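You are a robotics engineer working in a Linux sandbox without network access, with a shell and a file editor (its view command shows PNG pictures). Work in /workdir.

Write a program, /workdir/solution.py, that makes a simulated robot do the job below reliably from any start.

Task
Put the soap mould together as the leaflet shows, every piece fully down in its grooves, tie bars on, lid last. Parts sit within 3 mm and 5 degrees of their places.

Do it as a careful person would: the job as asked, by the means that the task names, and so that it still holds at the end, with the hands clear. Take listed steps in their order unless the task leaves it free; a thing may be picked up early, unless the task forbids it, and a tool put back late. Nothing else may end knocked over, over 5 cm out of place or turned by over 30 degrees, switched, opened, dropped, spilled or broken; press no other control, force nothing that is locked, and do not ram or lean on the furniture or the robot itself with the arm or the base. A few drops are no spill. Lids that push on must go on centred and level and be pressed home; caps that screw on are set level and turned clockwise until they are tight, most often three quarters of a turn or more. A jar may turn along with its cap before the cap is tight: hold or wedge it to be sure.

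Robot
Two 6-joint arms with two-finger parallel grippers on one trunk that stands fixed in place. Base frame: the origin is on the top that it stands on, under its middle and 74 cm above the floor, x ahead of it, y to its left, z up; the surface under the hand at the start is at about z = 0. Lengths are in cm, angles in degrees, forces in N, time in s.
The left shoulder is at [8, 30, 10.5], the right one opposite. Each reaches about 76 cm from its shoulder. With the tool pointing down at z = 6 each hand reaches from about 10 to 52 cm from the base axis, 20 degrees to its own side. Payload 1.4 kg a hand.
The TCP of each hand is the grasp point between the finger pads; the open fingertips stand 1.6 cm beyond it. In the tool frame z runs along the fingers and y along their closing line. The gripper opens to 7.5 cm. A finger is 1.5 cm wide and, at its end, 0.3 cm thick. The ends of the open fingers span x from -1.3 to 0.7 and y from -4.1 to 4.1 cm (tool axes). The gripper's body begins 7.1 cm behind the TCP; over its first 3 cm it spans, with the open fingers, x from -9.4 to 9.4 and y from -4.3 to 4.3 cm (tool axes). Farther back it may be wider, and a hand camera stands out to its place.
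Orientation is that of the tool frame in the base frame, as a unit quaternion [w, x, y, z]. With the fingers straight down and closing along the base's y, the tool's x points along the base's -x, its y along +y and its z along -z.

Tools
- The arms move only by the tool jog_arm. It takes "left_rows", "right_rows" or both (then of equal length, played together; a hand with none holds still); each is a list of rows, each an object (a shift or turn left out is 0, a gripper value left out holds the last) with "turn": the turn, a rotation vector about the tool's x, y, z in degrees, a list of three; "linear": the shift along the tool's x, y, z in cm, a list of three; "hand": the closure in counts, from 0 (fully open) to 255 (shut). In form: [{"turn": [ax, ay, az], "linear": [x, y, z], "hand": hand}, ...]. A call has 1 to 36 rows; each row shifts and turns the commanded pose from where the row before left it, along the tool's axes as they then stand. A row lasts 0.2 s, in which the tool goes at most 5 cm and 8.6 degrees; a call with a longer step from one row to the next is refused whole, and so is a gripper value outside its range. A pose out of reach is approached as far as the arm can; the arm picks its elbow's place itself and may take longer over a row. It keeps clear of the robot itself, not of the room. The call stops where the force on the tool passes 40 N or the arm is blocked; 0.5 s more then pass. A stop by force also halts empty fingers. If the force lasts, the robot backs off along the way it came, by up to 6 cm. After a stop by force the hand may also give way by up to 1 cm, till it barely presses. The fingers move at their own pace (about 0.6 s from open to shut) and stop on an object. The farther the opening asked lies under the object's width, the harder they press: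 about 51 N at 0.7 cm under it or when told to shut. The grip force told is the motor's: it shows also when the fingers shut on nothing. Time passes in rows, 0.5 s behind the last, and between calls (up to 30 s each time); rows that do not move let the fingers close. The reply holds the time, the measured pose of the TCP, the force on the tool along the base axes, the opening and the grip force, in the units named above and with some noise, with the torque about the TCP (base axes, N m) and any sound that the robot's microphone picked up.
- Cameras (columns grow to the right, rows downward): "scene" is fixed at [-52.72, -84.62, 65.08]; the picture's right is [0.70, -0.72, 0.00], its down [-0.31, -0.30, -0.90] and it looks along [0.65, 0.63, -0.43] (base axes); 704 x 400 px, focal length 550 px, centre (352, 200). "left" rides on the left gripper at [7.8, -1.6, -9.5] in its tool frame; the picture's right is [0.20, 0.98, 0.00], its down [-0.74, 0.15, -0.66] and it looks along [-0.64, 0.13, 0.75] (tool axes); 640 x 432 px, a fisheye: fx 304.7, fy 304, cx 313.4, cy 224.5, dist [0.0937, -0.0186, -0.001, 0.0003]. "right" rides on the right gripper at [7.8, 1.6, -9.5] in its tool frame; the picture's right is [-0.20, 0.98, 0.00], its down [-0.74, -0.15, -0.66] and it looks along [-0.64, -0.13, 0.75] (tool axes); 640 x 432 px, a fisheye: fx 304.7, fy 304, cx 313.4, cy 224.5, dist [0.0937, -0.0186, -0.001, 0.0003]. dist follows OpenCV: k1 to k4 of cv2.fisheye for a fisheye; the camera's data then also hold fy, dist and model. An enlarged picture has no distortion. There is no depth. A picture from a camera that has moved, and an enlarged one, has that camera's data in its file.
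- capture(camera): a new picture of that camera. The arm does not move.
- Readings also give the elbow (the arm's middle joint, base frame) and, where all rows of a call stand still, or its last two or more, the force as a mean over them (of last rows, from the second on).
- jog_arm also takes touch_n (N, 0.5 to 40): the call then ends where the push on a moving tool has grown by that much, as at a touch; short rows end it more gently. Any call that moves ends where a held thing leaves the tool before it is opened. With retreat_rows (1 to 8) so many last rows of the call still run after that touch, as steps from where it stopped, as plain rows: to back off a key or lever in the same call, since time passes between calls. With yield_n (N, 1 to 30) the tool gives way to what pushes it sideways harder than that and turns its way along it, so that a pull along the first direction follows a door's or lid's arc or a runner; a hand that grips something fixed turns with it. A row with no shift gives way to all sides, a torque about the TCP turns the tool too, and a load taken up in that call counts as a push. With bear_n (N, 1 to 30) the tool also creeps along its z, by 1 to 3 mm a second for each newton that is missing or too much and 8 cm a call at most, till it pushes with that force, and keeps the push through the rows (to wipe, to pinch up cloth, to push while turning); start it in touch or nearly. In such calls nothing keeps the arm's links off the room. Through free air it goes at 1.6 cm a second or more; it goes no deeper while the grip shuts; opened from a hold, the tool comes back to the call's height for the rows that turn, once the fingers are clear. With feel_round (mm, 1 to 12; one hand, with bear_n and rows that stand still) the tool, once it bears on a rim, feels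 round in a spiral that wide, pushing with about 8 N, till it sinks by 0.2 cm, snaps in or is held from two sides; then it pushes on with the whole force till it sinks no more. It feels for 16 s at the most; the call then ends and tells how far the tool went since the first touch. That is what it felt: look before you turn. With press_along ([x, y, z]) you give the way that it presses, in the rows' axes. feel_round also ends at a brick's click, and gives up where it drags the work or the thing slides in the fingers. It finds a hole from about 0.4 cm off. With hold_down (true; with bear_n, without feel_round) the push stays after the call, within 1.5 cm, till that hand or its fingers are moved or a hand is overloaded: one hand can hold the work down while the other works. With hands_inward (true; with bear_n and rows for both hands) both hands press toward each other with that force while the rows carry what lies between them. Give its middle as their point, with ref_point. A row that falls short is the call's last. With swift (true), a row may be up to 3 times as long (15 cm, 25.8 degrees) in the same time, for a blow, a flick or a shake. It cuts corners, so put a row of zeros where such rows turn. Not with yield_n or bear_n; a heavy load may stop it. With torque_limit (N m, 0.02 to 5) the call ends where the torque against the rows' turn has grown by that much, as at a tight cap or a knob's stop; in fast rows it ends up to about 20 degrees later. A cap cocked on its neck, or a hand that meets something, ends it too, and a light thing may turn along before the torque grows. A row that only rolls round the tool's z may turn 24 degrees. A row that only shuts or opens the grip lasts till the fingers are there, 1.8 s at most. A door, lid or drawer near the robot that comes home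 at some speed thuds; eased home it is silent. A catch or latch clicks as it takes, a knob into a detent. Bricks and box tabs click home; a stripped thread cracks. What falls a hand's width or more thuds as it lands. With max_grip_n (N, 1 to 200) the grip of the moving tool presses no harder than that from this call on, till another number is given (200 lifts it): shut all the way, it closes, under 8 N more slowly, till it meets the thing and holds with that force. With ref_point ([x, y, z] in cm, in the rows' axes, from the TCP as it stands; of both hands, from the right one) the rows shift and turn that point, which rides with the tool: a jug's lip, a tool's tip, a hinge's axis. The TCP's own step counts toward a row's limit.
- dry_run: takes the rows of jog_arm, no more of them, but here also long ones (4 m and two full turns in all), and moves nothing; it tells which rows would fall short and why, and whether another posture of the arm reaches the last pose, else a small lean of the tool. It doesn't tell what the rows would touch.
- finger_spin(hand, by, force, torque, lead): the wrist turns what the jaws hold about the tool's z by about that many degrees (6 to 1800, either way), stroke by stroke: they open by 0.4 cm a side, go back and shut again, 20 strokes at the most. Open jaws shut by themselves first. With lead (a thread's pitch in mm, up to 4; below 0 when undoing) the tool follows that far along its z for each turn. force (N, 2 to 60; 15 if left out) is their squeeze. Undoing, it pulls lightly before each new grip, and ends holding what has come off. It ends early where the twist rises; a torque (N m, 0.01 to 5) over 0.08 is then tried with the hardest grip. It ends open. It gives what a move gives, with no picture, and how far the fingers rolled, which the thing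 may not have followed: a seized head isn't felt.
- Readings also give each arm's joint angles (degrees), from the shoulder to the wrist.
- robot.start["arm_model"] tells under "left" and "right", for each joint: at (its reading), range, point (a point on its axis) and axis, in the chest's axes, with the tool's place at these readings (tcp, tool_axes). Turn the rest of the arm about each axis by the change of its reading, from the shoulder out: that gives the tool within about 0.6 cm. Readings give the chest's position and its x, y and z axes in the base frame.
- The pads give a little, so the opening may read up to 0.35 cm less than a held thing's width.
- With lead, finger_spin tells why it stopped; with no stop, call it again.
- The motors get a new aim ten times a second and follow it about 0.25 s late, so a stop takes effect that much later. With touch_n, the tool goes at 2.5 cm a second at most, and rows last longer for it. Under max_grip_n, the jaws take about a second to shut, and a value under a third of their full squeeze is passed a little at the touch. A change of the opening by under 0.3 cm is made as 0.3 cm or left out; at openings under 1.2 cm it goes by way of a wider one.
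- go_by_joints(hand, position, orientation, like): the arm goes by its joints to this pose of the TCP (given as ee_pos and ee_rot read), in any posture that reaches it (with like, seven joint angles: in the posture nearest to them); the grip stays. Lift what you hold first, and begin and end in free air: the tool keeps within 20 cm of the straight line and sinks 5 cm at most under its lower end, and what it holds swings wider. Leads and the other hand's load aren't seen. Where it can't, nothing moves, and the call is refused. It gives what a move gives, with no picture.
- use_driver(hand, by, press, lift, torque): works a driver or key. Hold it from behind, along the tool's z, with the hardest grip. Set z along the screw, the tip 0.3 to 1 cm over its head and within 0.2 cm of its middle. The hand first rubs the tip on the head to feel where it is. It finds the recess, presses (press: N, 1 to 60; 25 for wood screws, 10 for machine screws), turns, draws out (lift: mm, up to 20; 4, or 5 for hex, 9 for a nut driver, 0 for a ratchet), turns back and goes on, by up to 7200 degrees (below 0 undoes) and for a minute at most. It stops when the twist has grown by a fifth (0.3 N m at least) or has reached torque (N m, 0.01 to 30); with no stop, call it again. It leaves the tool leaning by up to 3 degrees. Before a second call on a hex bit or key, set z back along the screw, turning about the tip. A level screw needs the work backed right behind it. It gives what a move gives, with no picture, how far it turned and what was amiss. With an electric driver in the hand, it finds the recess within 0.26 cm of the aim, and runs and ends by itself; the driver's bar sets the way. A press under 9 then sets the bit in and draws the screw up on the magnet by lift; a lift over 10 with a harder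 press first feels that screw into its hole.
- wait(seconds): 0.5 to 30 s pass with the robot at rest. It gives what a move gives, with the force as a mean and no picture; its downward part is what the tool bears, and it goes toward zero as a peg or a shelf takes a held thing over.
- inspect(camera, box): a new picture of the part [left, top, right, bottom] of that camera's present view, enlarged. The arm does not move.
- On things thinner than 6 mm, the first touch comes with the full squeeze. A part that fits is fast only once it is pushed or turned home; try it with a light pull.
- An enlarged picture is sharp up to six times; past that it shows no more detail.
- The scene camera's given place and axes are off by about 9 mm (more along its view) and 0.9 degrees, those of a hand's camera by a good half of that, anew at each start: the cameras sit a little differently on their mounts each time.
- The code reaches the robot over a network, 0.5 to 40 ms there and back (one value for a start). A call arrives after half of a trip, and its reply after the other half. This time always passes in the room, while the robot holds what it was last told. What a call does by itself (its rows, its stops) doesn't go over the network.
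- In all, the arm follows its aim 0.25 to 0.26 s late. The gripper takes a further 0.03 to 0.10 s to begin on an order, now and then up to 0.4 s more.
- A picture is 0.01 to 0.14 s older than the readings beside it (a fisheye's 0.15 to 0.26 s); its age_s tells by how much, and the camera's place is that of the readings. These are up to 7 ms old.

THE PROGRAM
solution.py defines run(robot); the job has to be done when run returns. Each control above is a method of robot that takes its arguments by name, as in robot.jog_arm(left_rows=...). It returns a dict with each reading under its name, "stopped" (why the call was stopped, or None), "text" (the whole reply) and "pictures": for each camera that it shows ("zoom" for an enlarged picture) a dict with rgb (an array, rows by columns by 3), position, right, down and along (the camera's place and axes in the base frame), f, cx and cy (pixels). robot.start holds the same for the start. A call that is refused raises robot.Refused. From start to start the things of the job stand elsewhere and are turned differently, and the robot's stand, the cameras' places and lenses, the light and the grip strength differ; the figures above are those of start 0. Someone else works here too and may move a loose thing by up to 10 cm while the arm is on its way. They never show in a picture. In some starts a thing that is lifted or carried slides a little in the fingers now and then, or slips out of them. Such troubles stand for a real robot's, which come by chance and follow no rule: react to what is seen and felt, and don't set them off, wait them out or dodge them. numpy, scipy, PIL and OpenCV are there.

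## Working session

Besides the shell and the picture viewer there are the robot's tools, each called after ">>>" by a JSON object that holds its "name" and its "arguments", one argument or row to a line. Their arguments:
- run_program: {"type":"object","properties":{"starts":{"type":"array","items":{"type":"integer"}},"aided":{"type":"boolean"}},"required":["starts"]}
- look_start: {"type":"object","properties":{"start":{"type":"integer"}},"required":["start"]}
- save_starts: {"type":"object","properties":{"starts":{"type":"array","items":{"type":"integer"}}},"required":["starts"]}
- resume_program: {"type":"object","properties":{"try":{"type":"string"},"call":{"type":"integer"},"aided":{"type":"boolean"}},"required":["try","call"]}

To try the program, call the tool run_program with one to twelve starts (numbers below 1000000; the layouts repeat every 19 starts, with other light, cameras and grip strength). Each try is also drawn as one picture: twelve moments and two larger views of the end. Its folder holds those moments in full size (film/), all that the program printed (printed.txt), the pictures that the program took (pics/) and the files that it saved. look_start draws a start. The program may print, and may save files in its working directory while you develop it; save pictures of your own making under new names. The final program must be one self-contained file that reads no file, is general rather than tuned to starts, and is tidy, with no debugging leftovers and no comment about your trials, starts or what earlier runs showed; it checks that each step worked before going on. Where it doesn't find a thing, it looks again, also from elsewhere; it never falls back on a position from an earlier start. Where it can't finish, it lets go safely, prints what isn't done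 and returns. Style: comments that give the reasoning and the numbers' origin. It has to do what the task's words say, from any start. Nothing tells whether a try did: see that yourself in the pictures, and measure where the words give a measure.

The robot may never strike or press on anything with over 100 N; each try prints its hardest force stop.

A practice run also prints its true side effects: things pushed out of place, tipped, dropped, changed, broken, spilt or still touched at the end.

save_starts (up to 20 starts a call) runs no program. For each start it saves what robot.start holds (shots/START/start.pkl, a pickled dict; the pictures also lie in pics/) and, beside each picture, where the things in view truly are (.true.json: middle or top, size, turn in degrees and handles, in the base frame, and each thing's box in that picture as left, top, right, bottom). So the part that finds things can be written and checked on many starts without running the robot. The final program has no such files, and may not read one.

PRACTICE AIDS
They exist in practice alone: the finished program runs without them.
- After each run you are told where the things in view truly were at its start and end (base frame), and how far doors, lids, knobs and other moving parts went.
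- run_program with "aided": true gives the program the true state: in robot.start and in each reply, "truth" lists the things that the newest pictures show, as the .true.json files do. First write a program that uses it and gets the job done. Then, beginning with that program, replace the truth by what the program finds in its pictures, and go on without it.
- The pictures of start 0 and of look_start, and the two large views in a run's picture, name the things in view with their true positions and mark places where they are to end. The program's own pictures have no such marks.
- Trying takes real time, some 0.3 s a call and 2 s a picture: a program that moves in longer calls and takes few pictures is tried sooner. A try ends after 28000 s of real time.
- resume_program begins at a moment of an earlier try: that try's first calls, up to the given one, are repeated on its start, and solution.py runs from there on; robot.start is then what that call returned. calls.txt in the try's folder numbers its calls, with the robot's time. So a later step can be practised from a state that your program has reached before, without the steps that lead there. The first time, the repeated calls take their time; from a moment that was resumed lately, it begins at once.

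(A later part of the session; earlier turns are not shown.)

```bash
cd /workdir && cat src/a_geom.py src/b_shapes.py src/c_vision.py
```

```text
import re
from functools import partial
from itertools import product

import cv2
import numpy as np
from scipy.linalg import block_diag


# ---------------------------------------------------------------- rigid motions
# A pose is a 4 x 4 matrix in cm. A twist is (shift in cm, rotation vector in radians).

DEG = np.pi / 180
UP = np.array([0.0, 0.0, 1.0])


def unit(v):
    v = np.asarray(v, float)
    return v / np.maximum(np.linalg.norm(v, axis=-1, keepdims=True), 1e-12)


def rot(vector):
    return cv2.Rodrigues(np.asarray(vector, float).reshape(3))[0]


def rotvec(R):
    v = np.array([R[2, 1] - R[1, 2], R[0, 2] - R[2, 0], R[1, 0] - R[0, 1]]) / 2
    sine, cosine = np.linalg.norm(v), (np.trace(R) - 1) / 2
    if cosine < -0.99:
        return cv2.Rodrigues(np.ascontiguousarray(R))[0].ravel()
    return v * np.arctan2(sine, cosine) / max(sine, 1e-12)


def nearest_rotation(M):
    u, _, vt = np.linalg.svd(np.asarray(M, float))
    return u @ vt


def pose(R=np.eye(3), p=(0, 0, 0)):
    T = np.eye(4)
    T[:3, :3], T[:3, 3] = R, p
    return T


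def shift(x=0.0, y=0.0, z=0.0):
    return pose(p=(x, y, z))


def turn(x=0.0, y=0.0, z=0.0):
    """A turn by a rotation vector in degrees."""
    return pose(rot(np.array([x, y, z]) * DEG))


def inv(T):
    return pose(T[:3, :3].T, -T[:3, :3].T @ T[:3, 3])


def apply(T, points):
    return np.asarray(points, float) @ T[:3, :3].T + T[:3, 3]


def from_twist(t):
    return pose(rot(t[3:]), t[:3])


def to_twist(T):
    return np.r_[T[:3, 3], rotvec(T[:3, :3])]


def carry(T):
    """Converts a twist in the axes of T into a twist in the axes that T is given in."""
    R = T[:3, :3]
    return np.block([[R, np.cross(T[:3, 3], R.T).T], [np.zeros((3, 3)), R]])


def blend(A, B, share):
    """The pose on the straight way from A to B."""
    return pose(A[:3, :3] @ rot(share * rotvec(A[:3, :3].T @ B[:3, :3])),
                A[:3, 3] + share * (B[:3, 3] - A[:3, 3]))


def gap(A, B):
    """Distance (cm) and angle (degrees) between two poses."""
    t = to_twist(inv(A) @ B)
    return np.linalg.norm(t[:3]), np.linalg.norm(t[3:]) / DEG


def heading(T):
    return np.arctan2(T[1, 0], T[0, 0]) / DEG


def upright(T):
    """The level pose on the table below T, with its heading."""
    return shift(*T[:2, 3]) @ turn(z=heading(T))


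def wrap(angle, period=360.0):
    return (angle + period / 2) % period - period / 2


def spread(x, y, z, about_x, about_y, about_z):
    """Standard deviations of a twist, given in cm and degrees."""
    return np.array([x, y, z, about_x * DEG, about_y * DEG, about_z * DEG])


# ---------------------------------------------------------------- the parts
# Sizes in cm, measured on enlarged pictures of the kit. Every part has its origin in the middle
# of its underside, x along its length, y through its thickness and z up.

BASE_SIZE = (37.0, 15.0, 2.6)
SIDE_SIZE = (33.0, 1.4, 7.3)
END_SIZE = (9.6, 0.975, 6.0)
DIVIDER_SIZE = (9.6, 0.35, 5.45)
TIE_SIZE = (12.8, 2.2, 1.5)
LID_SIZE, PLUG_SIZE = (27.8, 11.3, 1.0), (25.7, 8.1, 0.4)  # the plug under the lid goes into the mould
PLAY = 0.1  # a groove is this much wider and longer than its side
GROOVE_Y, GROOVE_FLOOR = 4.95, 1.2
SLOT_DEPTH, SLOT_PITCH, END_X = 0.6, 4.414, 13.535
END_SLOT, DIVIDER_SLOT = 1.1, 0.5
PIN_X, PIN_WIDTH, PIN_TOP = 15.3, 0.8, 9.2
MOULD_TOP = BASE_SIZE[2] + END_SIZE[2]
KNOB_WIDTH, KNOB_TOP = 3.0, 4.0
BOARD_TOP, HOLDER_TOP = 1.4, 3.0  # the two blue boards, and the wooden holders on them
RACK_X, RACK_Y, STAND_Y = 4.6 * np.arange(7) - 13.6, 5.0, (4.5, 10.0)  # the holders' slots
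HOLDER_PLAY = 0.15

# Colours of upward faces as the hand cameras show them; only their differences are used.
PAINT = dict(table=(128, 118, 103), beech=(142, 110, 76), pine=(170, 147, 105), white=(208, 210, 212),
             red=(165, 77, 76), blue=(73, 98, 117), walnut=(87, 65, 51), grip=(58, 58, 58))
WALL, NOOK = -0.35, -1.0  # log brightness of an upright face, and of a face inside a groove


def taper(low, high, z, paint, nooks=(), wall=WALL):
    """A piece between two rectangles (x limits, y limits) at the heights z. nooks names its
    faces inside grooves: 0 to 5 for -x, +x, -y, +y, -z, +z."""
    corners = [[[(sorted(r[0])[i], sorted(r[1])[j], h) for r, h in zip((low, high), z)]
                for j in (0, 1)] for i in (0, 1)]
    shade = np.array([wall, wall, wall, wall, NOOK, 0.0]) * (paint != 'grip')
    shade[list(nooks)] = NOOK
    return np.array(corners, float), np.log(PAINT[paint]) + shade[:, None]


def block(x, y, z, paint, nooks=(), wall=WALL):
    return taper((x, y), (x, y), z, paint, nooks, wall)


def around(middle, width):
    return middle - width / 2, middle + width / 2


class Shape:
    """A part as a union of six-faced pieces, with points along its outer edges. Round details
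    are given as rough pieces (lumps), which hide things but have no edges to fit. glare is how much
    brighter or darker than expected the light may make a face."""

    def __init__(self, pieces, lumps=(), bevel=0.03, glare=0.25):
        corners = np.array([p[0] for p in [*pieces, *lumps]])
        self.tones = np.array([p[1] for p in [*pieces, *lumps]])
        self.solid, self.bevel, self.glare = len(pieces), bevel, glare
        self.bounds = np.array([corners.reshape(-1, 3).min(0), corners.reshape(-1, 3).max(0)])
        body = corners[:max(self.solid, 1)].reshape(-1, 3)  # the bounds without the lumps
        self.body = np.array([body.min(0), body.max(0)])
        self.corners = np.stack(np.meshgrid(*self.body.T), -1).reshape(-1, 3)
        self.middle, self.size = self.body.mean(0), np.ptp(self.body, axis=0)
        faces = np.concatenate([np.moveaxis(corners, 1 + axis, 1) for axis in range(3)], 1)
        middles = faces.mean((2, 3))
        self.normals = unit(np.cross(faces[:, :, 1, 1] - faces[:, :, 0, 0], faces[:, :, 1, 0] - faces[:, :, 0, 1]))
        self.normals *= np.sign((self.normals * (middles - middles.mean(1, keepdims=True))).sum(2, keepdims=True))
        self.offsets = (self.normals * middles).sum(2)
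        planes = np.rint(200 * np.dstack([self.normals, self.offsets])).astype(int).reshape(-1, 4)
        self.planes = np.unique(planes, axis=0, return_inverse=True)[1].reshape(-1, 6)

        rows = [np.zeros((0, 13))]
        for piece, normals in zip(corners[:self.solid], self.normals):
            for a, b, c in ((0, 1, 2), (1, 2, 0), (2, 0, 1)):
                for i, j in ((0, 0), (0, 1), (1, 0), (1, 1)):
                    start, end = piece.transpose(a, b, c, 3)[:, i, j]
                    along, n1, n2 = unit(end - start), normals[2 * b + i], normals[2 * c + j]
                    p = start + np.arange(0.08, np.linalg.norm(end - start) - 0.079, 0.08)[:, None] * along
                    # A piece's edge is an edge of the part where its three other quadrants are empty.
                    p = p[np.all([self.distance(p + 0.01 * d, self.solid) > 0 for d in (n1 + n2, n1 - n2, n2 - n1)], 0)]
                    rows.append(np.c_[p, np.tile(np.r_[along, n1, n2, len(rows)], (len(p), 1))])
        rows = np.vstack(rows)
        self.points, self.along, self.face1, self.face2 = (rows[:, k:k + 3] for k in (0, 3, 6, 9))
        self.edge = rows[:, 12].astype(int)
        self.short = np.bincount(self.edge)[self.edge] < 16

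    def distance(self, points, pieces=None):
        """How far points lie outside the part at least; below 0 inside."""
        return (np.tensordot(points, self.normals[:pieces], (1, 2)) - self.offsets[:pieces]).max(2).min(1)

    def cast(self, origin, rays):
        """For rays from one point: the distance to the part, the piece and the face that they meet."""
        reach = np.full(len(rays), np.inf)
        piece, face = np.zeros(len(rays), int), np.zeros(len(rays), int)
        t = (self.bounds - origin)[:, None] / np.where(rays == 0, 1e-12, rays)
        near = np.flatnonzero(np.maximum(t.min(0).max(1), 0) <= t.max(0).min(1))
        if len(near):
            rate = np.tensordot(self.normals.swapaxes(0, 1), rays[near], (2, 1))
            t = (self.offsets - self.normals @ origin).T[:, :, None] / np.where(rate == 0, 1e-12, rate)
            enter, leave = np.where(rate < 0, t, -np.inf), np.where(rate < 0, np.inf, t).min(0)
            first = enter.max(0)
            first[(first > leave) | (first < 0)] = np.inf
            k, n = first.argmin(0), np.arange(len(near))
            reach[near], piece[near], face[near] = first[k, n], k, enter[:, k, n].argmax(0)
        return reach, piece, face


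def plain(size, paint, **details):
    return Shape([block(around(0, size[0]), around(0, size[1]), (0, size[2]), paint)], **details)


def base_shape():
    length, width, height = BASE_SIZE
    rise, half = (GROOVE_FLOOR, height), (SIDE_SIZE[0] + PLAY) / 2
    inner, outer = around(GROOVE_Y, SIDE_SIZE[1] + PLAY)
    return Shape([block(around(0, length), around(0, width), (0, GROOVE_FLOOR), 'beech', [5]),
                  block((-half, half), (-inner, inner), rise, 'beech', [2, 3]),
                  block((-half, half), (outer, width / 2), rise, 'beech', [2]),
                  block((-half, half), (-outer, -width / 2), rise, 'beech', [3]),
                  block((half, length / 2), around(0, width), rise, 'beech', [0]),
                  block((-half, -length / 2), around(0, width), rise, 'beech', [1])])


def side_shape():
    """Its slots face -y."""
    length, thick, height = SIDE_SIZE
    slots = [around(-END_X, END_SLOT),
             *[around(k * SLOT_PITCH, DIVIDER_SLOT) for k in range(-2, 3)],
             around(END_X, END_SLOT)]
    teeth = between_slots(-length / 2, length / 2, slots)
    back = SLOT_DEPTH - thick / 2
    pieces = [block(around(0, length), (back, thick / 2), (0, height), 'pine', [2])]
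    pieces += [block(x, (-thick / 2, back), (0, height), 'pine', [f for f in (0, 1) if abs(x[f]) < length / 2])
               for x in teeth]
    pins = [block(around(x, PIN_WIDTH), around(0, PIN_WIDTH), (height, PIN_TOP), 'beech') for x in (-PIN_X, PIN_X)]
    return Shape(pieces, pins)


def lid_shape():
    """The light may show its rim as bright as its top, so only its outline counts."""
    plate = PLUG_SIZE[2], PLUG_SIZE[2] + LID_SIZE[2]
    return Shape([block(around(0, PLUG_SIZE[0]), around(0, PLUG_SIZE[1]), (0, plate[0]), 'pine', [0, 1, 2, 3]),
                  block(around(0, LID_SIZE[0]), around(0, LID_SIZE[1]), plate, 'pine', wall=0)],
                 [block(around(0, KNOB_WIDTH), around(0, KNOB_WIDTH), (plate[1], KNOB_TOP), 'walnut')], 0.24)


def between_slots(low, high, slots):
    """The stretches from low to high that these slots leave."""
    return np.r_[low, np.ravel(slots), high].reshape(-1, 2)


def rack_shape():
    """The board with the slotted block that the dividers and end boards stand in."""
    length, rise, row = around(0.1, 31.0), (BOARD_TOP, HOLDER_TOP), around(RACK_Y, END_SIZE[0] + HOLDER_PLAY)
    slots = [around(x, size[1] + HOLDER_PLAY) for x, size in zip(RACK_X, 5 * [DIVIDER_SIZE] + 2 * [END_SIZE])]
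    return Shape([block(around(0, 35), around(0, 23), (0, BOARD_TOP), 'blue'),
                  block(length, (RACK_Y - 5.8, row[0]), rise, 'beech', [3]),
                  block(length, (row[1], RACK_Y + 5.8), rise, 'beech', [2]),
                  *[block(x, row, rise, 'beech', [f for f in (0, 1) if x[f] not in length])
                    for x in between_slots(*length, slots)]], bevel=0.1)


def stand_shape():
    """The board with the two holders that the sides stand in."""
    length, slots = (2.45, 11.9), [around(y, SIDE_SIZE[1] + HOLDER_PLAY) for y in STAND_Y]
    holders = [block(around(x, 3), y, (BOARD_TOP, HOLDER_TOP), 'beech') for x in (-11.1, 11.1) for y in between_slots(*length, slots)]
    return Shape([block(around(0, 35), around(0, 25), (0, BOARD_TOP), 'blue'), *holders], bevel=0.1)


# Sections through a finger in the tool's axes: z, the limits in x, and the thickness.
FINGER = [(-5.0, (-5.2, 0.75), 2.34), (-1.0, (-2.5, 0.72), 0.72), (0.9, (-1.12, 0.73), 0.39), (1.6, (-0.38, 0.7), 0.28)]


def finger_shape(sign):
    """The finger on this side of y, with its pad at y = 0; the lump is its carriage."""
    pieces = [taper((a[1], (0, sign * a[2])), (b[1], (0, sign * b[2])), (a[0], b[0]), 'grip')
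              for a, b in zip(FINGER, FINGER[1:])]
    return Shape(pieces, [block((-5.5, 1.0), (0, sign * 2.6), (-7.1, FINGER[0][0]), 'grip')], 0.05)


def palm_shape():
    return Shape([], [block((-9.4, 2.5), (-6.5, 6.5), (-9.0, -6.5), 'grip')])


# ---------------------------------------------------------------- pictures and their edges

class Picture:
    """One picture with its lens."""

    def __init__(self, data):
        self.f = np.array([data['f'], data.get('fy', data['f'])])
        self.centre = np.array([data['cx'], data['cy']]) - (0.5 if 'dist' in data else 0.1)
        self.bend = np.r_[np.asarray(data['dist'])[::-1], 1.0] if data.get('model') == 'fisheye' else None
        self.rgb = np.ascontiguousarray(data['rgb'])
        self.size = np.array(self.rgb.shape[1::-1])
        self.smooth = cv2.GaussianBlur(self.rgb.astype(np.float32), (0, 0), 0.7)

    def project(self, p):
        """Pixels of points in the camera's frame."""
        if self.bend is None:
            return p[..., :2] / np.maximum(p[..., 2:], 1e-3) * self.f + self.centre
        radius = np.hypot(p[..., 0], p[..., 1]) + 1e-12
        angle = np.arctan2(radius, p[..., 2])
        angle = angle * np.polyval(self.bend, np.minimum(angle, 1.4) ** 2)
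        return p[..., :2] * (angle / radius)[..., None] * self.f + self.centre

    def rays(self, pixels):
        flat = (pixels - self.centre) / self.f
        if self.bend is None:
            return unit(np.concatenate([flat, np.ones_like(flat[..., :1])], -1))
        radius = angle = np.linalg.norm(flat, axis=-1, keepdims=True) + 1e-12
        for _ in range(6):
            angle = radius / np.polyval(self.bend, angle ** 2)
        return np.concatenate([flat / radius * np.sin(angle), np.cos(angle)], -1)

    def shows(self, pixels, border=4):
        inside = ((pixels > border) & (pixels < self.size - 1 - border)).all(-1)
        if self.bend is not None:  # the fisheye's corners are black beyond this radius
            inside &= np.linalg.norm(pixels - self.centre, axis=-1) < 345 - border
        return inside

    def colours(self, pixels):
        return cv2.remap(self.smooth, pixels.astype(np.float32), None, cv2.INTER_LINEAR,
                         borderMode=cv2.BORDER_REPLICATE)


# Brightness, and two hues that count more: shadows change the first and hardly the others.
CONTRAST = np.array([[1 / 3, 1 / 3, 1 / 3], [1.5, -1.5, 0], [0, 1.5, -1.5]])
PLANES = 1000  # more than any shape has; a surface's label is its thing's number times this, plus its plane


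def trace(things, poses, eye, rays):
    """What rays from the eye meet first: distance, the surface's label (0: table, -1: lump) and colour."""
    reach = np.where(rays[:, 2] < -1e-6, -eye[2] / np.minimum(rays[:, 2], -1e-6), 1e4)
    label, tone = np.zeros(len(rays), int), np.tile(np.log(PAINT['table']), (len(rays), 1))
    for k, (thing, where) in enumerate(zip(things, poses)):
        shape, R = thing.shape, where[:3, :3]
        t, piece, face = shape.cast((eye - where[:3, 3]) @ R, rays @ R)
        hit = t < reach
        piece, face = piece[hit], face[hit]
        reach[hit], tone[hit] = t[hit], shape.tones[piece, face]
        label[hit] = np.where(piece < shape.solid, (k + 1) * PLANES + shape.planes[piece, face], -1)
    return reach, label, tone


class Edges:
    """Points on the edges that a picture should show, with the evidence for an edge at each pixel
    along their normals. Things that are not traced only hide others."""

    def __init__(self, picture, camera, things, poses, traced, reach, spacing):
        self.picture, self.reach = picture, reach
        rows = np.vstack([np.zeros((0, 8))] + [self.outline(thing.shape, k, inv(camera) @ poses[k], spacing)
                                               for k, thing in enumerate(things) if thing in traced])
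        self.owner, self.edge, self.local = rows[:, 0].astype(int), rows[:, 1].astype(int), rows[:, 2:5]
        self.lengthwise = np.abs(rows[:, 5]) > 0.7
        seen, turned = self.in_camera(camera, poses)
        self.pixel = picture.project(seen)
        tangent = unit(picture.project(seen + 0.01 * np.einsum('nij,nj->ni', turned, rows[:, 5:])) - self.pixel)
        self.normal = tangent[:, ::-1] * [1, -1]

        # Keep edges that nothing hides and that have a plain surface on either hand:
        # a neighbour within 2.5 pixels would pull the measurement aside.
        probes = self.pixel + np.array([-2.5, -0.4, 0.4, 2.5])[:, None, None] * self.normal
        rays = np.vstack([picture.rays(probes).reshape(-1, 3), unit(seen)]) @ camera[:3, :3].T
        far, label, tone = (a.reshape(5, len(seen), *a.shape[1:]) for a in trace(things, poses, camera[:3, 3], rays))
        rounding = 2 * np.array([t.shape.bevel for t in things])[self.owner] + 0.12
        self.glare = np.array([t.shape.glare for t in things])[self.owner]
        self.step = (tone[3] - tone[0]) @ CONTRAST.T
        keep = far[4] > np.linalg.norm(seen, axis=1) - rounding
        keep &= (label[:4] >= 0).all(0) & (label[0] != label[3]) & (np.linalg.norm(self.step, axis=1) > 0.15)
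        keep &= ((label[1:3] == label[0]) | (label[1:3] == label[3])).all(0)
        for name in ('owner', 'edge', 'local', 'lengthwise', 'pixel', 'normal', 'glare', 'step'):
            setattr(self, name, getattr(self, name)[keep])
        self.measure()

    def outline(self, shape, index, in_camera, spacing):
        """Edge points of one thing, evenly spaced in the picture."""
        sight = inv(in_camera)[:3, 3] - shape.points
        front1, front2 = (sight * shape.face1).sum(1) > 0, (sight * shape.face2).sum(1) > 0
        k = np.flatnonzero(front1 | front2)
        seen = apply(in_camera, shape.points[k])
        pixel = self.picture.project(seen)
        inside = self.picture.shows(pixel) & (seen[:, 2] > 1)
        k, pixel = k[inside], pixel[inside]
        # Short edges get their points closer together, as they alone tell where a thin part ends.
        steps = np.linalg.norm(np.diff(pixel, axis=0, prepend=pixel[:1]), axis=1)
        steps = np.minimum(steps * np.where(shape.short[k], 3, 1), spacing)
        k = k[np.diff(np.cumsum(steps) // spacing, prepend=0) > 0]
        # Edges are rounded: an outline lies where the line of sight grazes the rounding.
        corner = shape.face1[k] + shape.face2[k]
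        graze = unit(np.cross(sight[k], shape.along[k]))
        graze *= np.sign((graze * corner).sum(1, keepdims=True))
        out = np.where((front1 & front2)[k, None], unit(corner), graze)
        return np.c_[np.full(len(k), index), shape.edge[k], shape.points[k] + shape.bevel * (out - corner), shape.along[k]]

    def measure(self):
        """Scores each place along the normals by how well the colours change the expected way."""
        count, reach = len(self.pixel), self.reach
        self.score, self.peaks = np.zeros((count, 2 * reach + 1)), np.full((count, 2 * reach + 1), np.inf)
        if not count:
            return
        across = np.arange(-reach - 2, reach + 3)[:, None] * self.normal[:, None]
        tangent = (self.normal[:, ::-1] * [1, -1])[:, None]
        strip = np.mean([self.picture.colours(self.pixel[:, None] + across + s * tangent) for s in (-1.5, 0, 1.5)], 0)
        level = cv2.blur(strip, (5, 1)) + 8.0
        slope = strip[:, 2:] - strip[:, :-2]
        change = (slope / level[:, 1:-1]) @ CONTRAST.T
        size = np.linalg.norm(change, axis=2) + 1e-9
        expected = unit(self.step + np.array([-1, 1])[:, None, None] * self.glare[:, None] * (1, 0, 0))
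        agreement = (change * expected[:, :, None]).sum(3).max(0) / size
        strength = size * np.clip(agreement + 0.3, 0, 1)
        self.score = (strength ** 2 / (strength ** 2 + 0.12 ** 2))[:, 1:-1]
        # The edge's place is where the plain (not the relative) change peaks: that has no bias to the dark.
        plain_size = np.linalg.norm((slope / level.mean(1, keepdims=True)) @ CONTRAST.T, axis=2)
        before, here, after = plain_size[:, :-2], plain_size[:, 1:-1], plain_size[:, 2:]
        peak = (here > before) & (here >= after) & (self.score > 0.15)
        fraction = 0.5 * (after - before) / np.maximum(2 * here - before - after, 1e-9)
        # Blur spreads light into the dark: an edge shows 0.22 pixels aside for each factor e of contrast.
        light = np.log(strip.mean(2) + 5.0)
        bleed = 0.22 * (light[:, :-4] - light[:, 4:])
        self.peaks = np.where(peak, np.arange(-reach, reach + 1) + fraction - bleed, np.inf)

    def in_camera(self, camera, poses):
        """The points in the camera's frame, and the rotations of their things into it."""
        T = (inv(camera) @ np.array(poses))[self.owner]
        return np.einsum('nij,nj->ni', T[:, :3, :3], self.local) + T[:, :3, 3], T[:, :3, :3]

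    def offsets(self, camera, poses):
        """How far the points have moved along their normals, and the slope of that by the twists
        of the camera and of each thing."""
        seen, turned = self.in_camera(camera, poses)
        pixel = self.picture.project(seen)
        slope = np.stack([((self.picture.project(seen + 1e-4 * e) - pixel) * self.normal).sum(1)
                          for e in np.eye(3)], 1) / 1e-4
        by_twist = np.zeros((len(seen), len(poses) + 1, 6))
        by_twist[:, 0] = -np.c_[slope, np.cross(seen, slope)]
        own = np.einsum('ni,nij->nj', slope, turned)
        by_twist[np.arange(len(seen)), self.owner + 1] = np.c_[own, np.cross(self.local, own)]
        return ((pixel - self.pixel) * self.normal).sum(1), by_twist.reshape(len(seen), 6 * len(poses) + 6)

    def match(self, moved, width):
        """Distance to the likeliest edge near each point, and that match's weight."""
        miss = self.peaks - moved[:, None]
        weight = self.score * np.maximum(0, 1 - (miss / width) ** 2) ** 2
        best, n = weight.argmax(1), np.arange(len(moved))
        return np.where(weight[n, best] > 0, miss[n, best], 0), weight[n, best]
```

```bash
cd /workdir && cat src/d_world.py src/e_hand.py
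```

```text
# ---------------------------------------------------------------- what is known of the scene
# The arms truly lie degrees away from their readings, while the grooves leave half a millimetre.
# So one Kalman filter holds the errors of the arms and cameras together with the poses of all
# things, and every picture improves all of them.

class World:
    def __init__(self):
        self.state, self.cover, self.things = np.zeros(0), np.zeros((0, 0)), []

    def reserve(self, doubt):
        """Adds unknown numbers with these standard deviations, and tells where they stand."""
        self.state = np.r_[self.state, np.zeros(len(doubt))]
        self.cover = block_diag(self.cover, np.diag(np.square(doubt)))
        return slice(len(self.state) - len(doubt), len(self.state))

    def loosen(self, at, doubt, keep=1.0):
        """Keeps this share of what is known of some numbers, and adds new doubt."""
        self.state[at] *= keep
        self.cover[at] *= keep
        self.cover[:, at] *= keep
        self.cover[at, at] += np.diag(np.square(doubt))

    def known(self):
        return [thing for thing in self.things if thing.known]

    def distances(self, points, apart=()):
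        """How far each of these points is from the things, but for the hands and those named."""
        return np.min([np.full(len(points), np.inf)] + [
            thing.shape.distance(apply(inv(thing.pose), points)) for thing in self.known()
            if thing.paint != 'grip' and thing not in apart], axis=0)

    def room(self, points, apart=()):
        return self.distances(points, apart).min()


class Thing:
    """A shape that lies on the table (parent None) or rides on a hand or on another thing."""

    def __init__(self, world, name, shape=None, paint=None):
        self.world, self.name, self.shape, self.paint = world, name, shape, paint
        self.at, self.parent, self.rest = world.reserve(np.zeros(6)), None, None
        if shape is not None:
            world.things.append(self)

    def put(self, parent, local, doubt):
        """Starts afresh from this pose on the parent; doubt is in the thing's own axes."""
        self.parent, self.rest = parent, local
        self.world.loosen(self.at, doubt, keep=0)

    def loosen(self, doubt):
        self.world.loosen(self.at, doubt)

    def forget(self):
        self.put(None, None, np.zeros(6))

    @property
    def known(self):
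        return self.rest is not None and (not isinstance(self.parent, Thing) or self.parent.known)

    def family(self):
        """This thing and those that ride on it."""
        return [thing for thing in self.world.things if thing is self or thing.parent is self]

    @property
    def local(self):
        return self.rest @ from_twist(self.world.state[self.at])

    @property
    def pose(self):
        return self.local if self.parent is None else self.parent.pose @ self.local

    def slope(self):
        """How the pose's twist depends on the filter's numbers."""
        slope = np.zeros((6, len(self.world.state)))
        if self.parent is not None:
            slope = carry(inv(self.local)) @ self.parent.slope()
        slope[:, self.at] += np.eye(6)
        return slope


class Fit:
    """Changes the world's numbers till the edges of the traced things lie on those in the pictures,
    all of which one camera took from one place. It has to end with accept or with undo."""

    def __init__(self, world, camera, pictures, traced):
        self.world, self.camera, self.pictures, self.traced = world, camera, pictures, traced
        self.things, self.before = world.known(), world.state.copy()
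        # The free directions, scaled so that each has a doubt of one.
        slope = np.vstack([camera.slope()] + [t.slope() * (t in traced) for t in self.things])
        sizes, axes = np.linalg.eigh(slope @ world.cover @ slope.T)
        sizes, axes = np.sqrt(sizes[sizes > 1e-10]), axes[:, sizes > 1e-10]
        self.to_twists, self.to_state = axes * sizes, world.cover @ slope.T @ axes / sizes
        self.step = np.zeros(len(sizes))

    def move(self, step):
        self.step = self.step + step
        self.world.state = self.before + self.to_state @ self.step

    def poses(self):
        return self.camera.pose, [thing.pose for thing in self.things]

    def search(self, scale=1.0, pixels=40.0, tries=1500):
        """A wide search in the first picture: poses are drawn from the doubts (scaled, and limited
        to so many pixels each), and again round the best, while the evidence is blurred less and less."""
        camera, poses = self.poses()
        reach = 60
        edges = Edges(self.pictures[0], camera, self.things, poses, self.traced, reach, 12.0)
        if len(edges.pixel) < 10:
            return self
        slope = edges.offsets(camera, poses)[1] @ self.to_twists
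        _, sizes, axes = np.linalg.svd(slope / np.sqrt(len(slope)), full_matrices=False)
        scale = np.minimum(scale, pixels / np.maximum(sizes[:9], 1e-9))
        widest = np.linalg.norm(scale * sizes[:9])
        if widest < 1.5:  # the refining reaches that far by itself
            return self
        axes = axes[:9]
        slope, start = slope @ axes.T, axes @ self.step
        random, rows = np.random.default_rng(0), np.arange(len(slope))[:, None]
        mean, cover = np.zeros(len(axes)), np.diag(scale ** 2)
        for blur in np.geomspace(np.clip(widest / 2.5, 1.5, 10), 1.0, 8):
            offsets = np.arange(-int(2.5 * blur), int(2.5 * blur) + 1)
            padded = np.pad(edges.score, ((0, 0), (len(offsets) // 2 + 1,) * 2))
            score = np.max([padded[:, i:i + 2 * reach + 3] * np.exp(-0.5 * (o / blur) ** 2)
                            for i, o in enumerate(offsets)], 0)
            steps = mean + random.standard_normal((tries, len(mean))) @ np.linalg.cholesky(cover).T
            at = np.clip(np.rint(slope @ steps.T) + reach + 1, 0, 2 * reach + 2).astype(int)
            total = 60 * score[rows, at].mean(0) - 0.1 * np.square((steps + start) / scale).sum(1)
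            best = steps[np.argsort(-total)[:tries // 20]]
            mean, cover = best.mean(0), 0.8 * np.cov(best.T) + 0.2 * cover
        self.move(mean @ axes)
        return self

    def refine(self, widths=(6.0, 3.0, 1.8)):
        """Gauss-Newton steps towards the nearest edges; far ones lose their say as the width shrinks."""
        zooms = [np.sqrt(p.f[0] / self.pictures[0].f[0]) for p in self.pictures]
        for width in widths:
            camera, poses = self.poses()
            self.edges = [Edges(p, camera, self.things, poses, self.traced, int(width * z + 3), 6.0 * z)
                          for p, z in zip(self.pictures, zooms)]
            for _ in range(4):
                camera, poses = self.poses()
                self.information, pull, self.found = np.eye(len(self.step)), -self.step, []
                for edges, zoom in zip(self.edges, zooms):
                    moved, slope = edges.offsets(camera, poses)
                    slope = slope @ self.to_twists
                    miss, weight = edges.match(moved, width * zoom)
                    self.found.append((miss, weight))
                    # Points on one edge share its error, so a long edge counts less than its length.
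                    _, group, sizes = np.unique(edges.owner * PLANES + edges.edge, return_inverse=True,
                                                return_counts=True)
                    weight = weight / (1 + sizes[group] / 8) / (0.2 * width * zoom) ** 2
                    self.information += slope.T @ (weight[:, None] * slope)
                    pull = pull + slope.T @ (weight * miss)
                self.move(np.linalg.solve(self.information, pull))
        return self

    def hits(self, things):
        """For these things' expected edge points: whether each was found, and whether its edge runs lengthwise."""
        wanted = [k for k, thing in enumerate(self.things) if not things or thing in things]
        return np.hstack([np.array([weight > 0.12, edges.lengthwise])[:, np.isin(edges.owner, wanted)]
                          for edges, (_, weight) in zip(self.edges, self.found)])

    def support(self, *things):
        """The share of these things' expected edge points that was found, and how many were expected."""
        found = self.hits(things)[0]
        return found.sum() / max(len(found), 1), len(found)

    def belief(self, thing):
        """A thing's support, of which chance gives about 0.1; with few points it tends to 0.5. A loose
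        thing that was moved along itself keeps its lengthwise edges, so its others are judged apart."""
        found, lengthwise = self.hits([thing])
        groups = (lengthwise, ~lengthwise) if thing.parent is None else (lengthwise | True,)
        return min((found[group].sum() + 2) / (group.sum() + 4) for group in groups)

    def confirms(self, thing):
        """Whether the pictures show enough of a thing where it is thought to be."""
        return self.support(thing)[1] >= 15 and self.belief(thing) >= 0.38

    def accept(self):
        gain = np.eye(len(self.step)) - np.linalg.inv(self.information)
        cover = self.world.cover - self.to_state @ gain @ self.to_state.T
        self.world.cover = (cover + cover.T) / 2

    def undo(self):
        self.world.state = self.before.copy()


# ---------------------------------------------------------------- the arms

JOINTS = [0, 1, 3, 4, 5, 6]  # of the seven readings the third never moves
BACKLASH = np.array([0.11, 0.035, 0.01, 0.01, 0.04, 0.035]) * DEG  # how far a moving link trails its reading
DEAD_BAND = 0.2 * DEG  # how far the first joint's link trails its command, at least
FIRST_JOINT, LAST_JOINT = np.eye(6)[[0, 5]]
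# The first joint follows small steps; the others stick and then jump by half a degree. So a
# correction uses the first of these sets of joints that will do.
JOINT_SETS = np.array([[1, 0, 0, 0, 0, 0], [1, 0, 0, 0, 0, 1], [1, 1, 1, 1, 0, 0], [1, 1, 1, 1, 0, 1], [1, 1, 1, 1, 1, 1]])
FULL_OPENING = 7.5
FRICTION = 9.0  # N; in free air the force reads up to 7
# Sizes of the arm's errors: the joints' zeros, their sag for each N m, the seat of the whole arm,
# and a slack of the tool that changes from move to move.
SLACK = spread(0.07, 0.07, 0.07, 0.17, 0.17, 0.17)
ARM_DOUBT = np.r_[np.full(6, 1.8 * DEG), np.array([0.1, 0.15, 0.15, 0.7, 0.7, 0.5]) * DEG,
                  spread(0.7, 0.4, 0.4, 0.5, 0.9, 0.5), SLACK]
FINGERS, PALM = (finger_shape(-1), finger_shape(1)), palm_shape()
BODY = np.array([(x, y, -7.1) for x in np.linspace(-9.4, 9.4, 11) for y in np.linspace(-4.3, 4.3, 5)])


class Trouble(Exception):
    """A step did not come out as it should."""


class Jam(Trouble):
    """The hand or its load has met something that is in the way."""


class Slip(Trouble):
    """The held part has left the fingers."""


def aimed(lean):
    """A tool that points down and leans ahead along x, with its camera behind it."""
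    return turn(y=180 - lean)


def read_pose(position, quaternion):
    w, vector = quaternion[0], np.array(quaternion[1:], float)
    return pose(rot(2 * np.arctan2(np.linalg.norm(vector), w) * unit(vector)), position)


def row(start, end):
    step = to_twist(inv(start) @ end)
    return {'linear': step[:3].tolist(), 'turn': (step[3:] / DEG).tolist()}


def camera_pose(data):
    return pose(nearest_rotation(np.array([data['right'], data['down'], data['along']]).T), data['position'])


class Hand:
    """One arm. Its poses are true ones: the readings with the learned errors added."""

    def __init__(self, world, robot, side):
        self.world, self.robot, self.side = world, robot, side
        model, chest = robot.start['arm_model'][side], np.array(robot.start['chest position'])
        self.home, self.points = np.array(model['at'])[JOINTS] * DEG, np.array(model['point'])[JOINTS] + chest
        self.axes, self.limits = unit(np.array(model['axis'])[JOINTS]), np.array(model['range'])[JOINTS].T * DEG
        self.home_tool = pose(nearest_rotation(np.array(model['tool_axes']).T), model['tcp'] + chest)
        self.foot = shift(*self.points[0])
        self.at = world.reserve(ARM_DOUBT)
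        self.slack = slice(self.at.stop - 6, self.at.stop)

        self.reading = read_pose(robot.start[side + '_ee_pos'], robot.start[side + '_ee_rot'])
        self.command, self.joints = self.reading, self.home
        self.lead, self.trail = 0.0, np.eye(4)  # what the command has beyond the tool: in the first joint, and else
        self.held, self.width, self.gripped = None, 0.0, None  # a part, and its width and pose when it was taken
        self.camera = Thing(world, side + ' camera')
        self.camera.put(self, inv(self.reading) @ camera_pose(robot.start['pictures'][side]),
                        spread(0.35, 0.35, 0.8, 0.5, 0.5, 0.5))
        self.fingers = [Thing(world, side + ' finger', shape, 'grip') for shape in FINGERS]
        self.palm = Thing(world, side + ' palm', PALM, 'grip')
        self.palm.put(self, np.eye(4), np.zeros(6))
        self.read(robot.start)

    # ---- geometry

    def chain(self, joints):
        """The tool's pose at these joint angles, and the joints' axes and points."""
        R, p, axes, points = np.eye(3), np.zeros(3), [], []
        for axis, point, angle in zip(self.axes, self.points, joints - self.home):
            axes.append(R @ axis)
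            points.append(R @ point + p)
            R = R @ rot(axis * angle)
            p = points[-1] - R @ point
        return pose(R, p) @ self.home_tool, np.array(axes), np.array(points)

    def loads(self, joints):
        """The torques of the arm's weight (N m), from rough masses of its links."""
        tool, axes, points = self.chain(joints)
        middles = np.array([points[0], points[1:3].mean(0), points[2:4].mean(0), points[3], points[4],
                            apply(tool, (-3.5, 0, -9))])
        weights = np.array([0, 13, 10, 4.5, 4, 7])[:, None] * -UP / 100
        return np.array([np.cross(middles[j:] - points[j], weights[j:]).sum(0) @ axes[j] for j in range(6)])

    def inverse(self, goal, joints, limits):
        """Joint angles for a pose of the bare model, and by how much they miss it (cm; 3 degrees count as one)."""
        scale = np.array([1, 1, 1, 20, 20, 20])
        for _ in range(40):
            tool, axes, points = self.chain(joints)
            miss = scale * np.r_[goal[:3, 3] - tool[:3, 3], rotvec(goal[:3, :3] @ tool[:3, :3].T)]
            slope = scale[:, None] * np.c_[np.cross(axes, tool[:3, 3] - points), axes].T
            pinned = np.where(joints <= limits[0], miss @ slope < 0, (joints >= limits[1]) & (miss @ slope > 0))
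            slope[:, pinned] = 0
            step = np.linalg.solve(slope.T @ slope + 0.1 * np.eye(6), miss @ slope)
            joints = np.clip(joints + step / max(1, np.abs(step).max() / 0.4), *limits)
            if np.abs(step).max() < 1e-4:
                break
        return joints, np.linalg.norm(miss)

    def errors(self):
        zeros, sag, seat, slack = self.world.state[self.at].reshape(4, 6)
        return zeros, sag, self.foot @ from_twist(seat) @ inv(self.foot), from_twist(slack)

    def true_pose(self, joints):
        zeros, sag, seat, slack = self.errors()
        return seat @ self.chain(joints + zeros + sag * self.load)[0] @ slack

    @property
    def pose(self):
        return self.true_pose(self.joints)

    def slope(self):
        zeros, sag = self.errors()[:2]
        tool, axes, points = self.chain(self.joints + zeros + sag * self.load)
        by_joint = np.c_[np.cross(axes, tool[:3, 3] - points) @ tool[:3, :3], axes @ tool[:3, :3]].T
        slope = np.zeros((6, len(self.world.state)))
        slope[:, self.at] = np.c_[by_joint, by_joint * self.load, carry(inv(tool) @ self.foot), np.eye(6)]
        return slope

    def solve(self, goal, near=None, margin=0.7):
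        """The joint readings that bring the tool to a true pose, and by how much they miss it."""
        zeros, sag, seat, slack = self.errors()
        if near is None:
            out = goal[:3, 3] - self.points[0]
            bearing = np.arctan2(out[1], out[0])
            near = np.r_[bearing, self.home[1:5], np.clip(wrap(bearing / DEG - heading(goal) + 180), -110, 110) * DEG]
        limits = self.limits + np.array([[margin], [-margin]]) * DEG
        for _ in range(2):
            error = zeros + sag * self.loads(near)
            joints, miss = self.inverse(inv(seat) @ goal @ inv(slack), near + error, limits + error)
            near = joints - error
        return near, miss

    def reaches(self, *poses, margin=3.0):
        return all(self.solve(goal, margin=margin)[1] < 0.05 for goal in poses)

    def strain(self, goal):
        """How near the joints' limits a pose takes the arm: 0 in the middle of their ranges, over 1 at a limit."""
        joints, miss = self.solve(goal)
        return 100 * miss + np.power(2 * (joints - self.limits.mean(0)) / np.ptp(self.limits, axis=0), 4).sum()

    def clear(self, tool):
        """Whether the arm can come down into this pose without meeting itself. That is in question
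        only near its own foot, and there the robot's dry run tells, for a pose 5 mm nearer still."""
        out = (tool[:3, 3] - self.points[0]) * (1, 1, 0)
        if np.linalg.norm(out) > 26:
            return True
        above, down = (self.solve(pose(p=z * UP - 0.5 * unit(out)) @ tool)[0] for z in (10, 0))
        path = [*np.linspace(self.joints, above, 5)[1:], down]
        poses = [self.command, *[self.chain(joints)[0] for joints in path]]
        text = self.robot.dry_run(**{self.side + '_rows': list(map(row, poses, poses[1:]))})['text']
        return not re.search(rf'fall short: row [\d, ]*{len(path)} ', text)

    def room(self, tool, opening, apart=()):
        """The least distance of the hand in this pose from the table and from things."""
        fingers = [shape.points[::6] + (0, sign * opening / 2, 0) for sign, shape in zip((-1, 1), FINGERS)]
        points = apply(tool, np.vstack([BODY, *fingers]))
        return min(points[:, 2].min(), self.world.room(points, apart))

    # ---- readings

    def place(self, reading):
        """Takes in a new reading of the tool. The farther it has moved, the less of its slack is known."""
        distance, angle = gap(self.reading, reading)
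        keep = np.exp(-0.005 - distance / 20 - angle / 40)
        self.world.loosen(self.slack, SLACK * np.sqrt(1 - keep ** 2), keep)
        self.reading, self.motors = reading, self.inverse(reading, self.motors, self.limits + [[-1], [1]])[0]
        self.joints = np.clip(self.joints, self.motors - BACKLASH, self.motors + BACKLASH)
        self.load = self.loads(self.joints)

    def read(self, reply):
        self.motors = np.array(reply[self.side + '_joint angles'])[JOINTS] * DEG
        self.place(read_pose(reply[self.side + '_ee_pos'], reply[self.side + '_ee_rot']))
        self.opening, self.squeeze = reply[self.side + '_width'], reply[self.side + '_finger_force']
        self.force = np.array(reply[self.side + '_wrist_force'])
        for sign, finger in zip((-1, 1), self.fingers):
            finger.put(self, shift(y=sign * self.opening / 2), spread(0.02, 0.02, 0.02, 0, 0, 0))

    def capture(self):
        data = self.robot.capture(camera=self.side)['pictures'][self.side]
        self.place(camera_pose(data) @ inv(self.camera.rest))
        return Picture(data)

    def enlarge(self, picture, spot, size):
        """An enlarged picture of size cm round a point, or None if the camera doesn't show that."""
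        seen = apply(inv(self.camera.pose), spot)
        pixel = picture.project(seen)
        if seen[2] < 1 or not picture.shows(pixel, 15):
            return None
        half = np.clip(picture.f[0] * size / 2 / np.linalg.norm(seen), 50, 110)
        middle = np.clip(pixel, half, picture.size - half)
        box = [int(v) for v in np.r_[middle - half, middle + half]]
        return Picture(self.robot.inspect(camera=self.side, box=box)['pictures']['zoom'])

    def look(self, *spots, size=8.0, picture=None):
        """Improves the world from a new picture, and from enlarged ones round spots (thing, point).
        Returns the fit; things that are not where they were thought to be have no say in it."""
        pictures = [picture or self.capture()]
        traced = [thing for thing in self.world.known() if thing.paint != 'grip']
        fit = self.agree(pictures, traced)
        closer = [p for p in (self.enlarge(pictures[0], apply(spot[0].pose, spot[1]), size) for spot in spots) if p]
        if closer and fit.traced:
            fit.pictures = pictures + closer
            fit.refine((3.0, 1.8))
        fit.accept()
        return fit

    def agree(self, pictures, traced):
        """The fit of as many of these things as agree with the pictures."""
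        while True:
            fit = Fit(self.world, self.camera, pictures, traced).search().refine()
            if fit.support()[0] < 0.6 and traced:
                first = fit.support()[0], fit.step
                fit.move(-fit.step)
                if fit.search(2.5).refine().support()[0] < first[0]:
                    fit.move(first[1] - fit.step)
                    fit.refine((3.0, 1.8))
            wrong = [thing for thing in traced if fit.belief(thing) < 0.3]
            if not wrong:
                return fit
            fit.undo()
            traced = [thing for thing in traced if thing not in wrong]

    # ---- motion

    def trim(self):
        """Learns what friction and sag now keep the tool from its command. This is for free air only."""
        here = self.chain(self.joints + self.lead * FIRST_JOINT)[0]
        if gap(here, self.command)[0] > 2.5:  # too much for friction: the robot has cut the command short
            self.command = here
        self.trail = inv(here) @ self.command

    def play(self, path, opening=None, **options):
        """Moves through joint readings, a row each."""
        rows = []
        for last, joints in zip([self.joints, *path], path):
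            self.lead = np.clip(self.lead + 10 * (joints[0] - last[0]), -DEAD_BAND, DEAD_BAND)
            rows.append(self.chain(joints + self.lead * FIRST_JOINT)[0] @ self.trail)
        return self.send(rows, opening, **options)

    def send(self, commands, opening=None, rest=1, **options):
        """Sends commanded poses as rows. Returns why the arm stopped early, or None."""
        rows = []
        for command in commands:
            distance, angle = gap(self.command, command)
            count = int(max(distance / 4.8, angle / 8.3)) + 1  # a row's limits are 5 cm and 8.6 degrees
            for between in [blend(self.command, command, (k + 1) / count) for k in range(count)]:
                rows.append(row(self.command, between))
                self.command = between
        rows += [{} for _ in range(rest)]
        if opening is not None:
            rows[0]['hand'] = int(round(255 * (1 - opening / FULL_OPENING)))
        for first in range(0, len(rows), 36):
            reply = self.robot.jog_arm(**{self.side + '_rows': rows[first:first + 36]}, **options)
            self.read(reply)
            if reply['stopped']:
                self.command = self.reading
                return reply['stopped']

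    def course(self, poses, pace, start=None):
        """Joint readings along straight lines through true poses, at pace cm a row."""
        path, last = [self.joints], self.pose if start is None else start
        for goal in poses:
            distance, angle = gap(last, goal)
            count = int(max(distance / pace, angle / (2 * pace))) + 1
            for k in range(count):
                path.append(self.solve(blend(last, goal, (k + 1) / count), path[-1])[0])
            last = goal
        return path[1:]

    def line(self, *poses, pace=2.0, **options):
        return self.play(self.course(poses, pace), **options)

    def swing(self, goal, pace=3.0, **options):
        """Goes a long way: evenly in the joints, which keeps within their ranges, and between
        poses that point down with an even change of height and lean."""
        start, end = self.pose, self.solve(goal)[0]
        distance, angle = gap(start, goal)
        count = int(max(distance / pace, angle / (2 * pace), np.abs(end - self.joints).max() / DEG / 8)) + 1
        path = []
        for share in np.arange(1, count + 1) / count:
            joints = self.joints + share * (end - self.joints)
            if max(start[2, 2], goal[2, 2]) < -0.6:
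                over = blend(inv(upright(start)) @ start, inv(upright(goal)) @ goal, share)
                joints = self.solve(upright(self.true_pose(joints)) @ over, joints)[0]
            path.append(joints)
        return self.play(path, **options)

    def hop(self, joints, moved=JOINT_SETS[-1]):
        """Goes to these readings from 1 cm above, and with the last joint from one side. Friction
        then holds the joints back alike each time, and as it will when the tool is lowered."""
        above = self.solve(shift(z=1) @ self.true_pose(joints), joints)[0]
        detour = moved * ((above - joints) * [0, 1, 1, 1, 0, 0] - 1.2 * DEG * LAST_JOINT)
        return self.play([joints + share * detour for share in (1, 1, 0.5, 0)] if detour.any() else [joints])

    def steer(self, errors, tries=5):
        """Corrects the pose in free air till all of errors(pose of the tool) are under 1. If it meets
        something on the way down, it takes back what it had put down to friction, and says False."""
        trail = self.trail
        for _ in range(tries):
            now = errors(self.pose)
            if np.abs(now).max() < 1:
                break
            slope = np.array([errors(self.true_pose(self.joints + 1e-3 * e)) - now for e in np.eye(6)]).T / 1e-3
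            for moved in JOINT_SETS:
                step = np.linalg.solve((slope * moved).T @ (slope * moved) + 100 * np.eye(6), -now @ slope * moved)
                if np.abs(now + slope @ step).max() < 0.95:
                    break
            self.trim()
            self.hop(np.clip(self.joints + step, *self.limits), moved)
            if self.force[2] > FRICTION:
                self.trail = trail
                self.relax()
                return False
        self.trim()
        return True

    def relax(self):
        """Stops pushing against whatever the hand has met."""
        self.play([self.joints])

    def grip(self, opening, **options):
        self.send([], opening, rest=6, **options)
```

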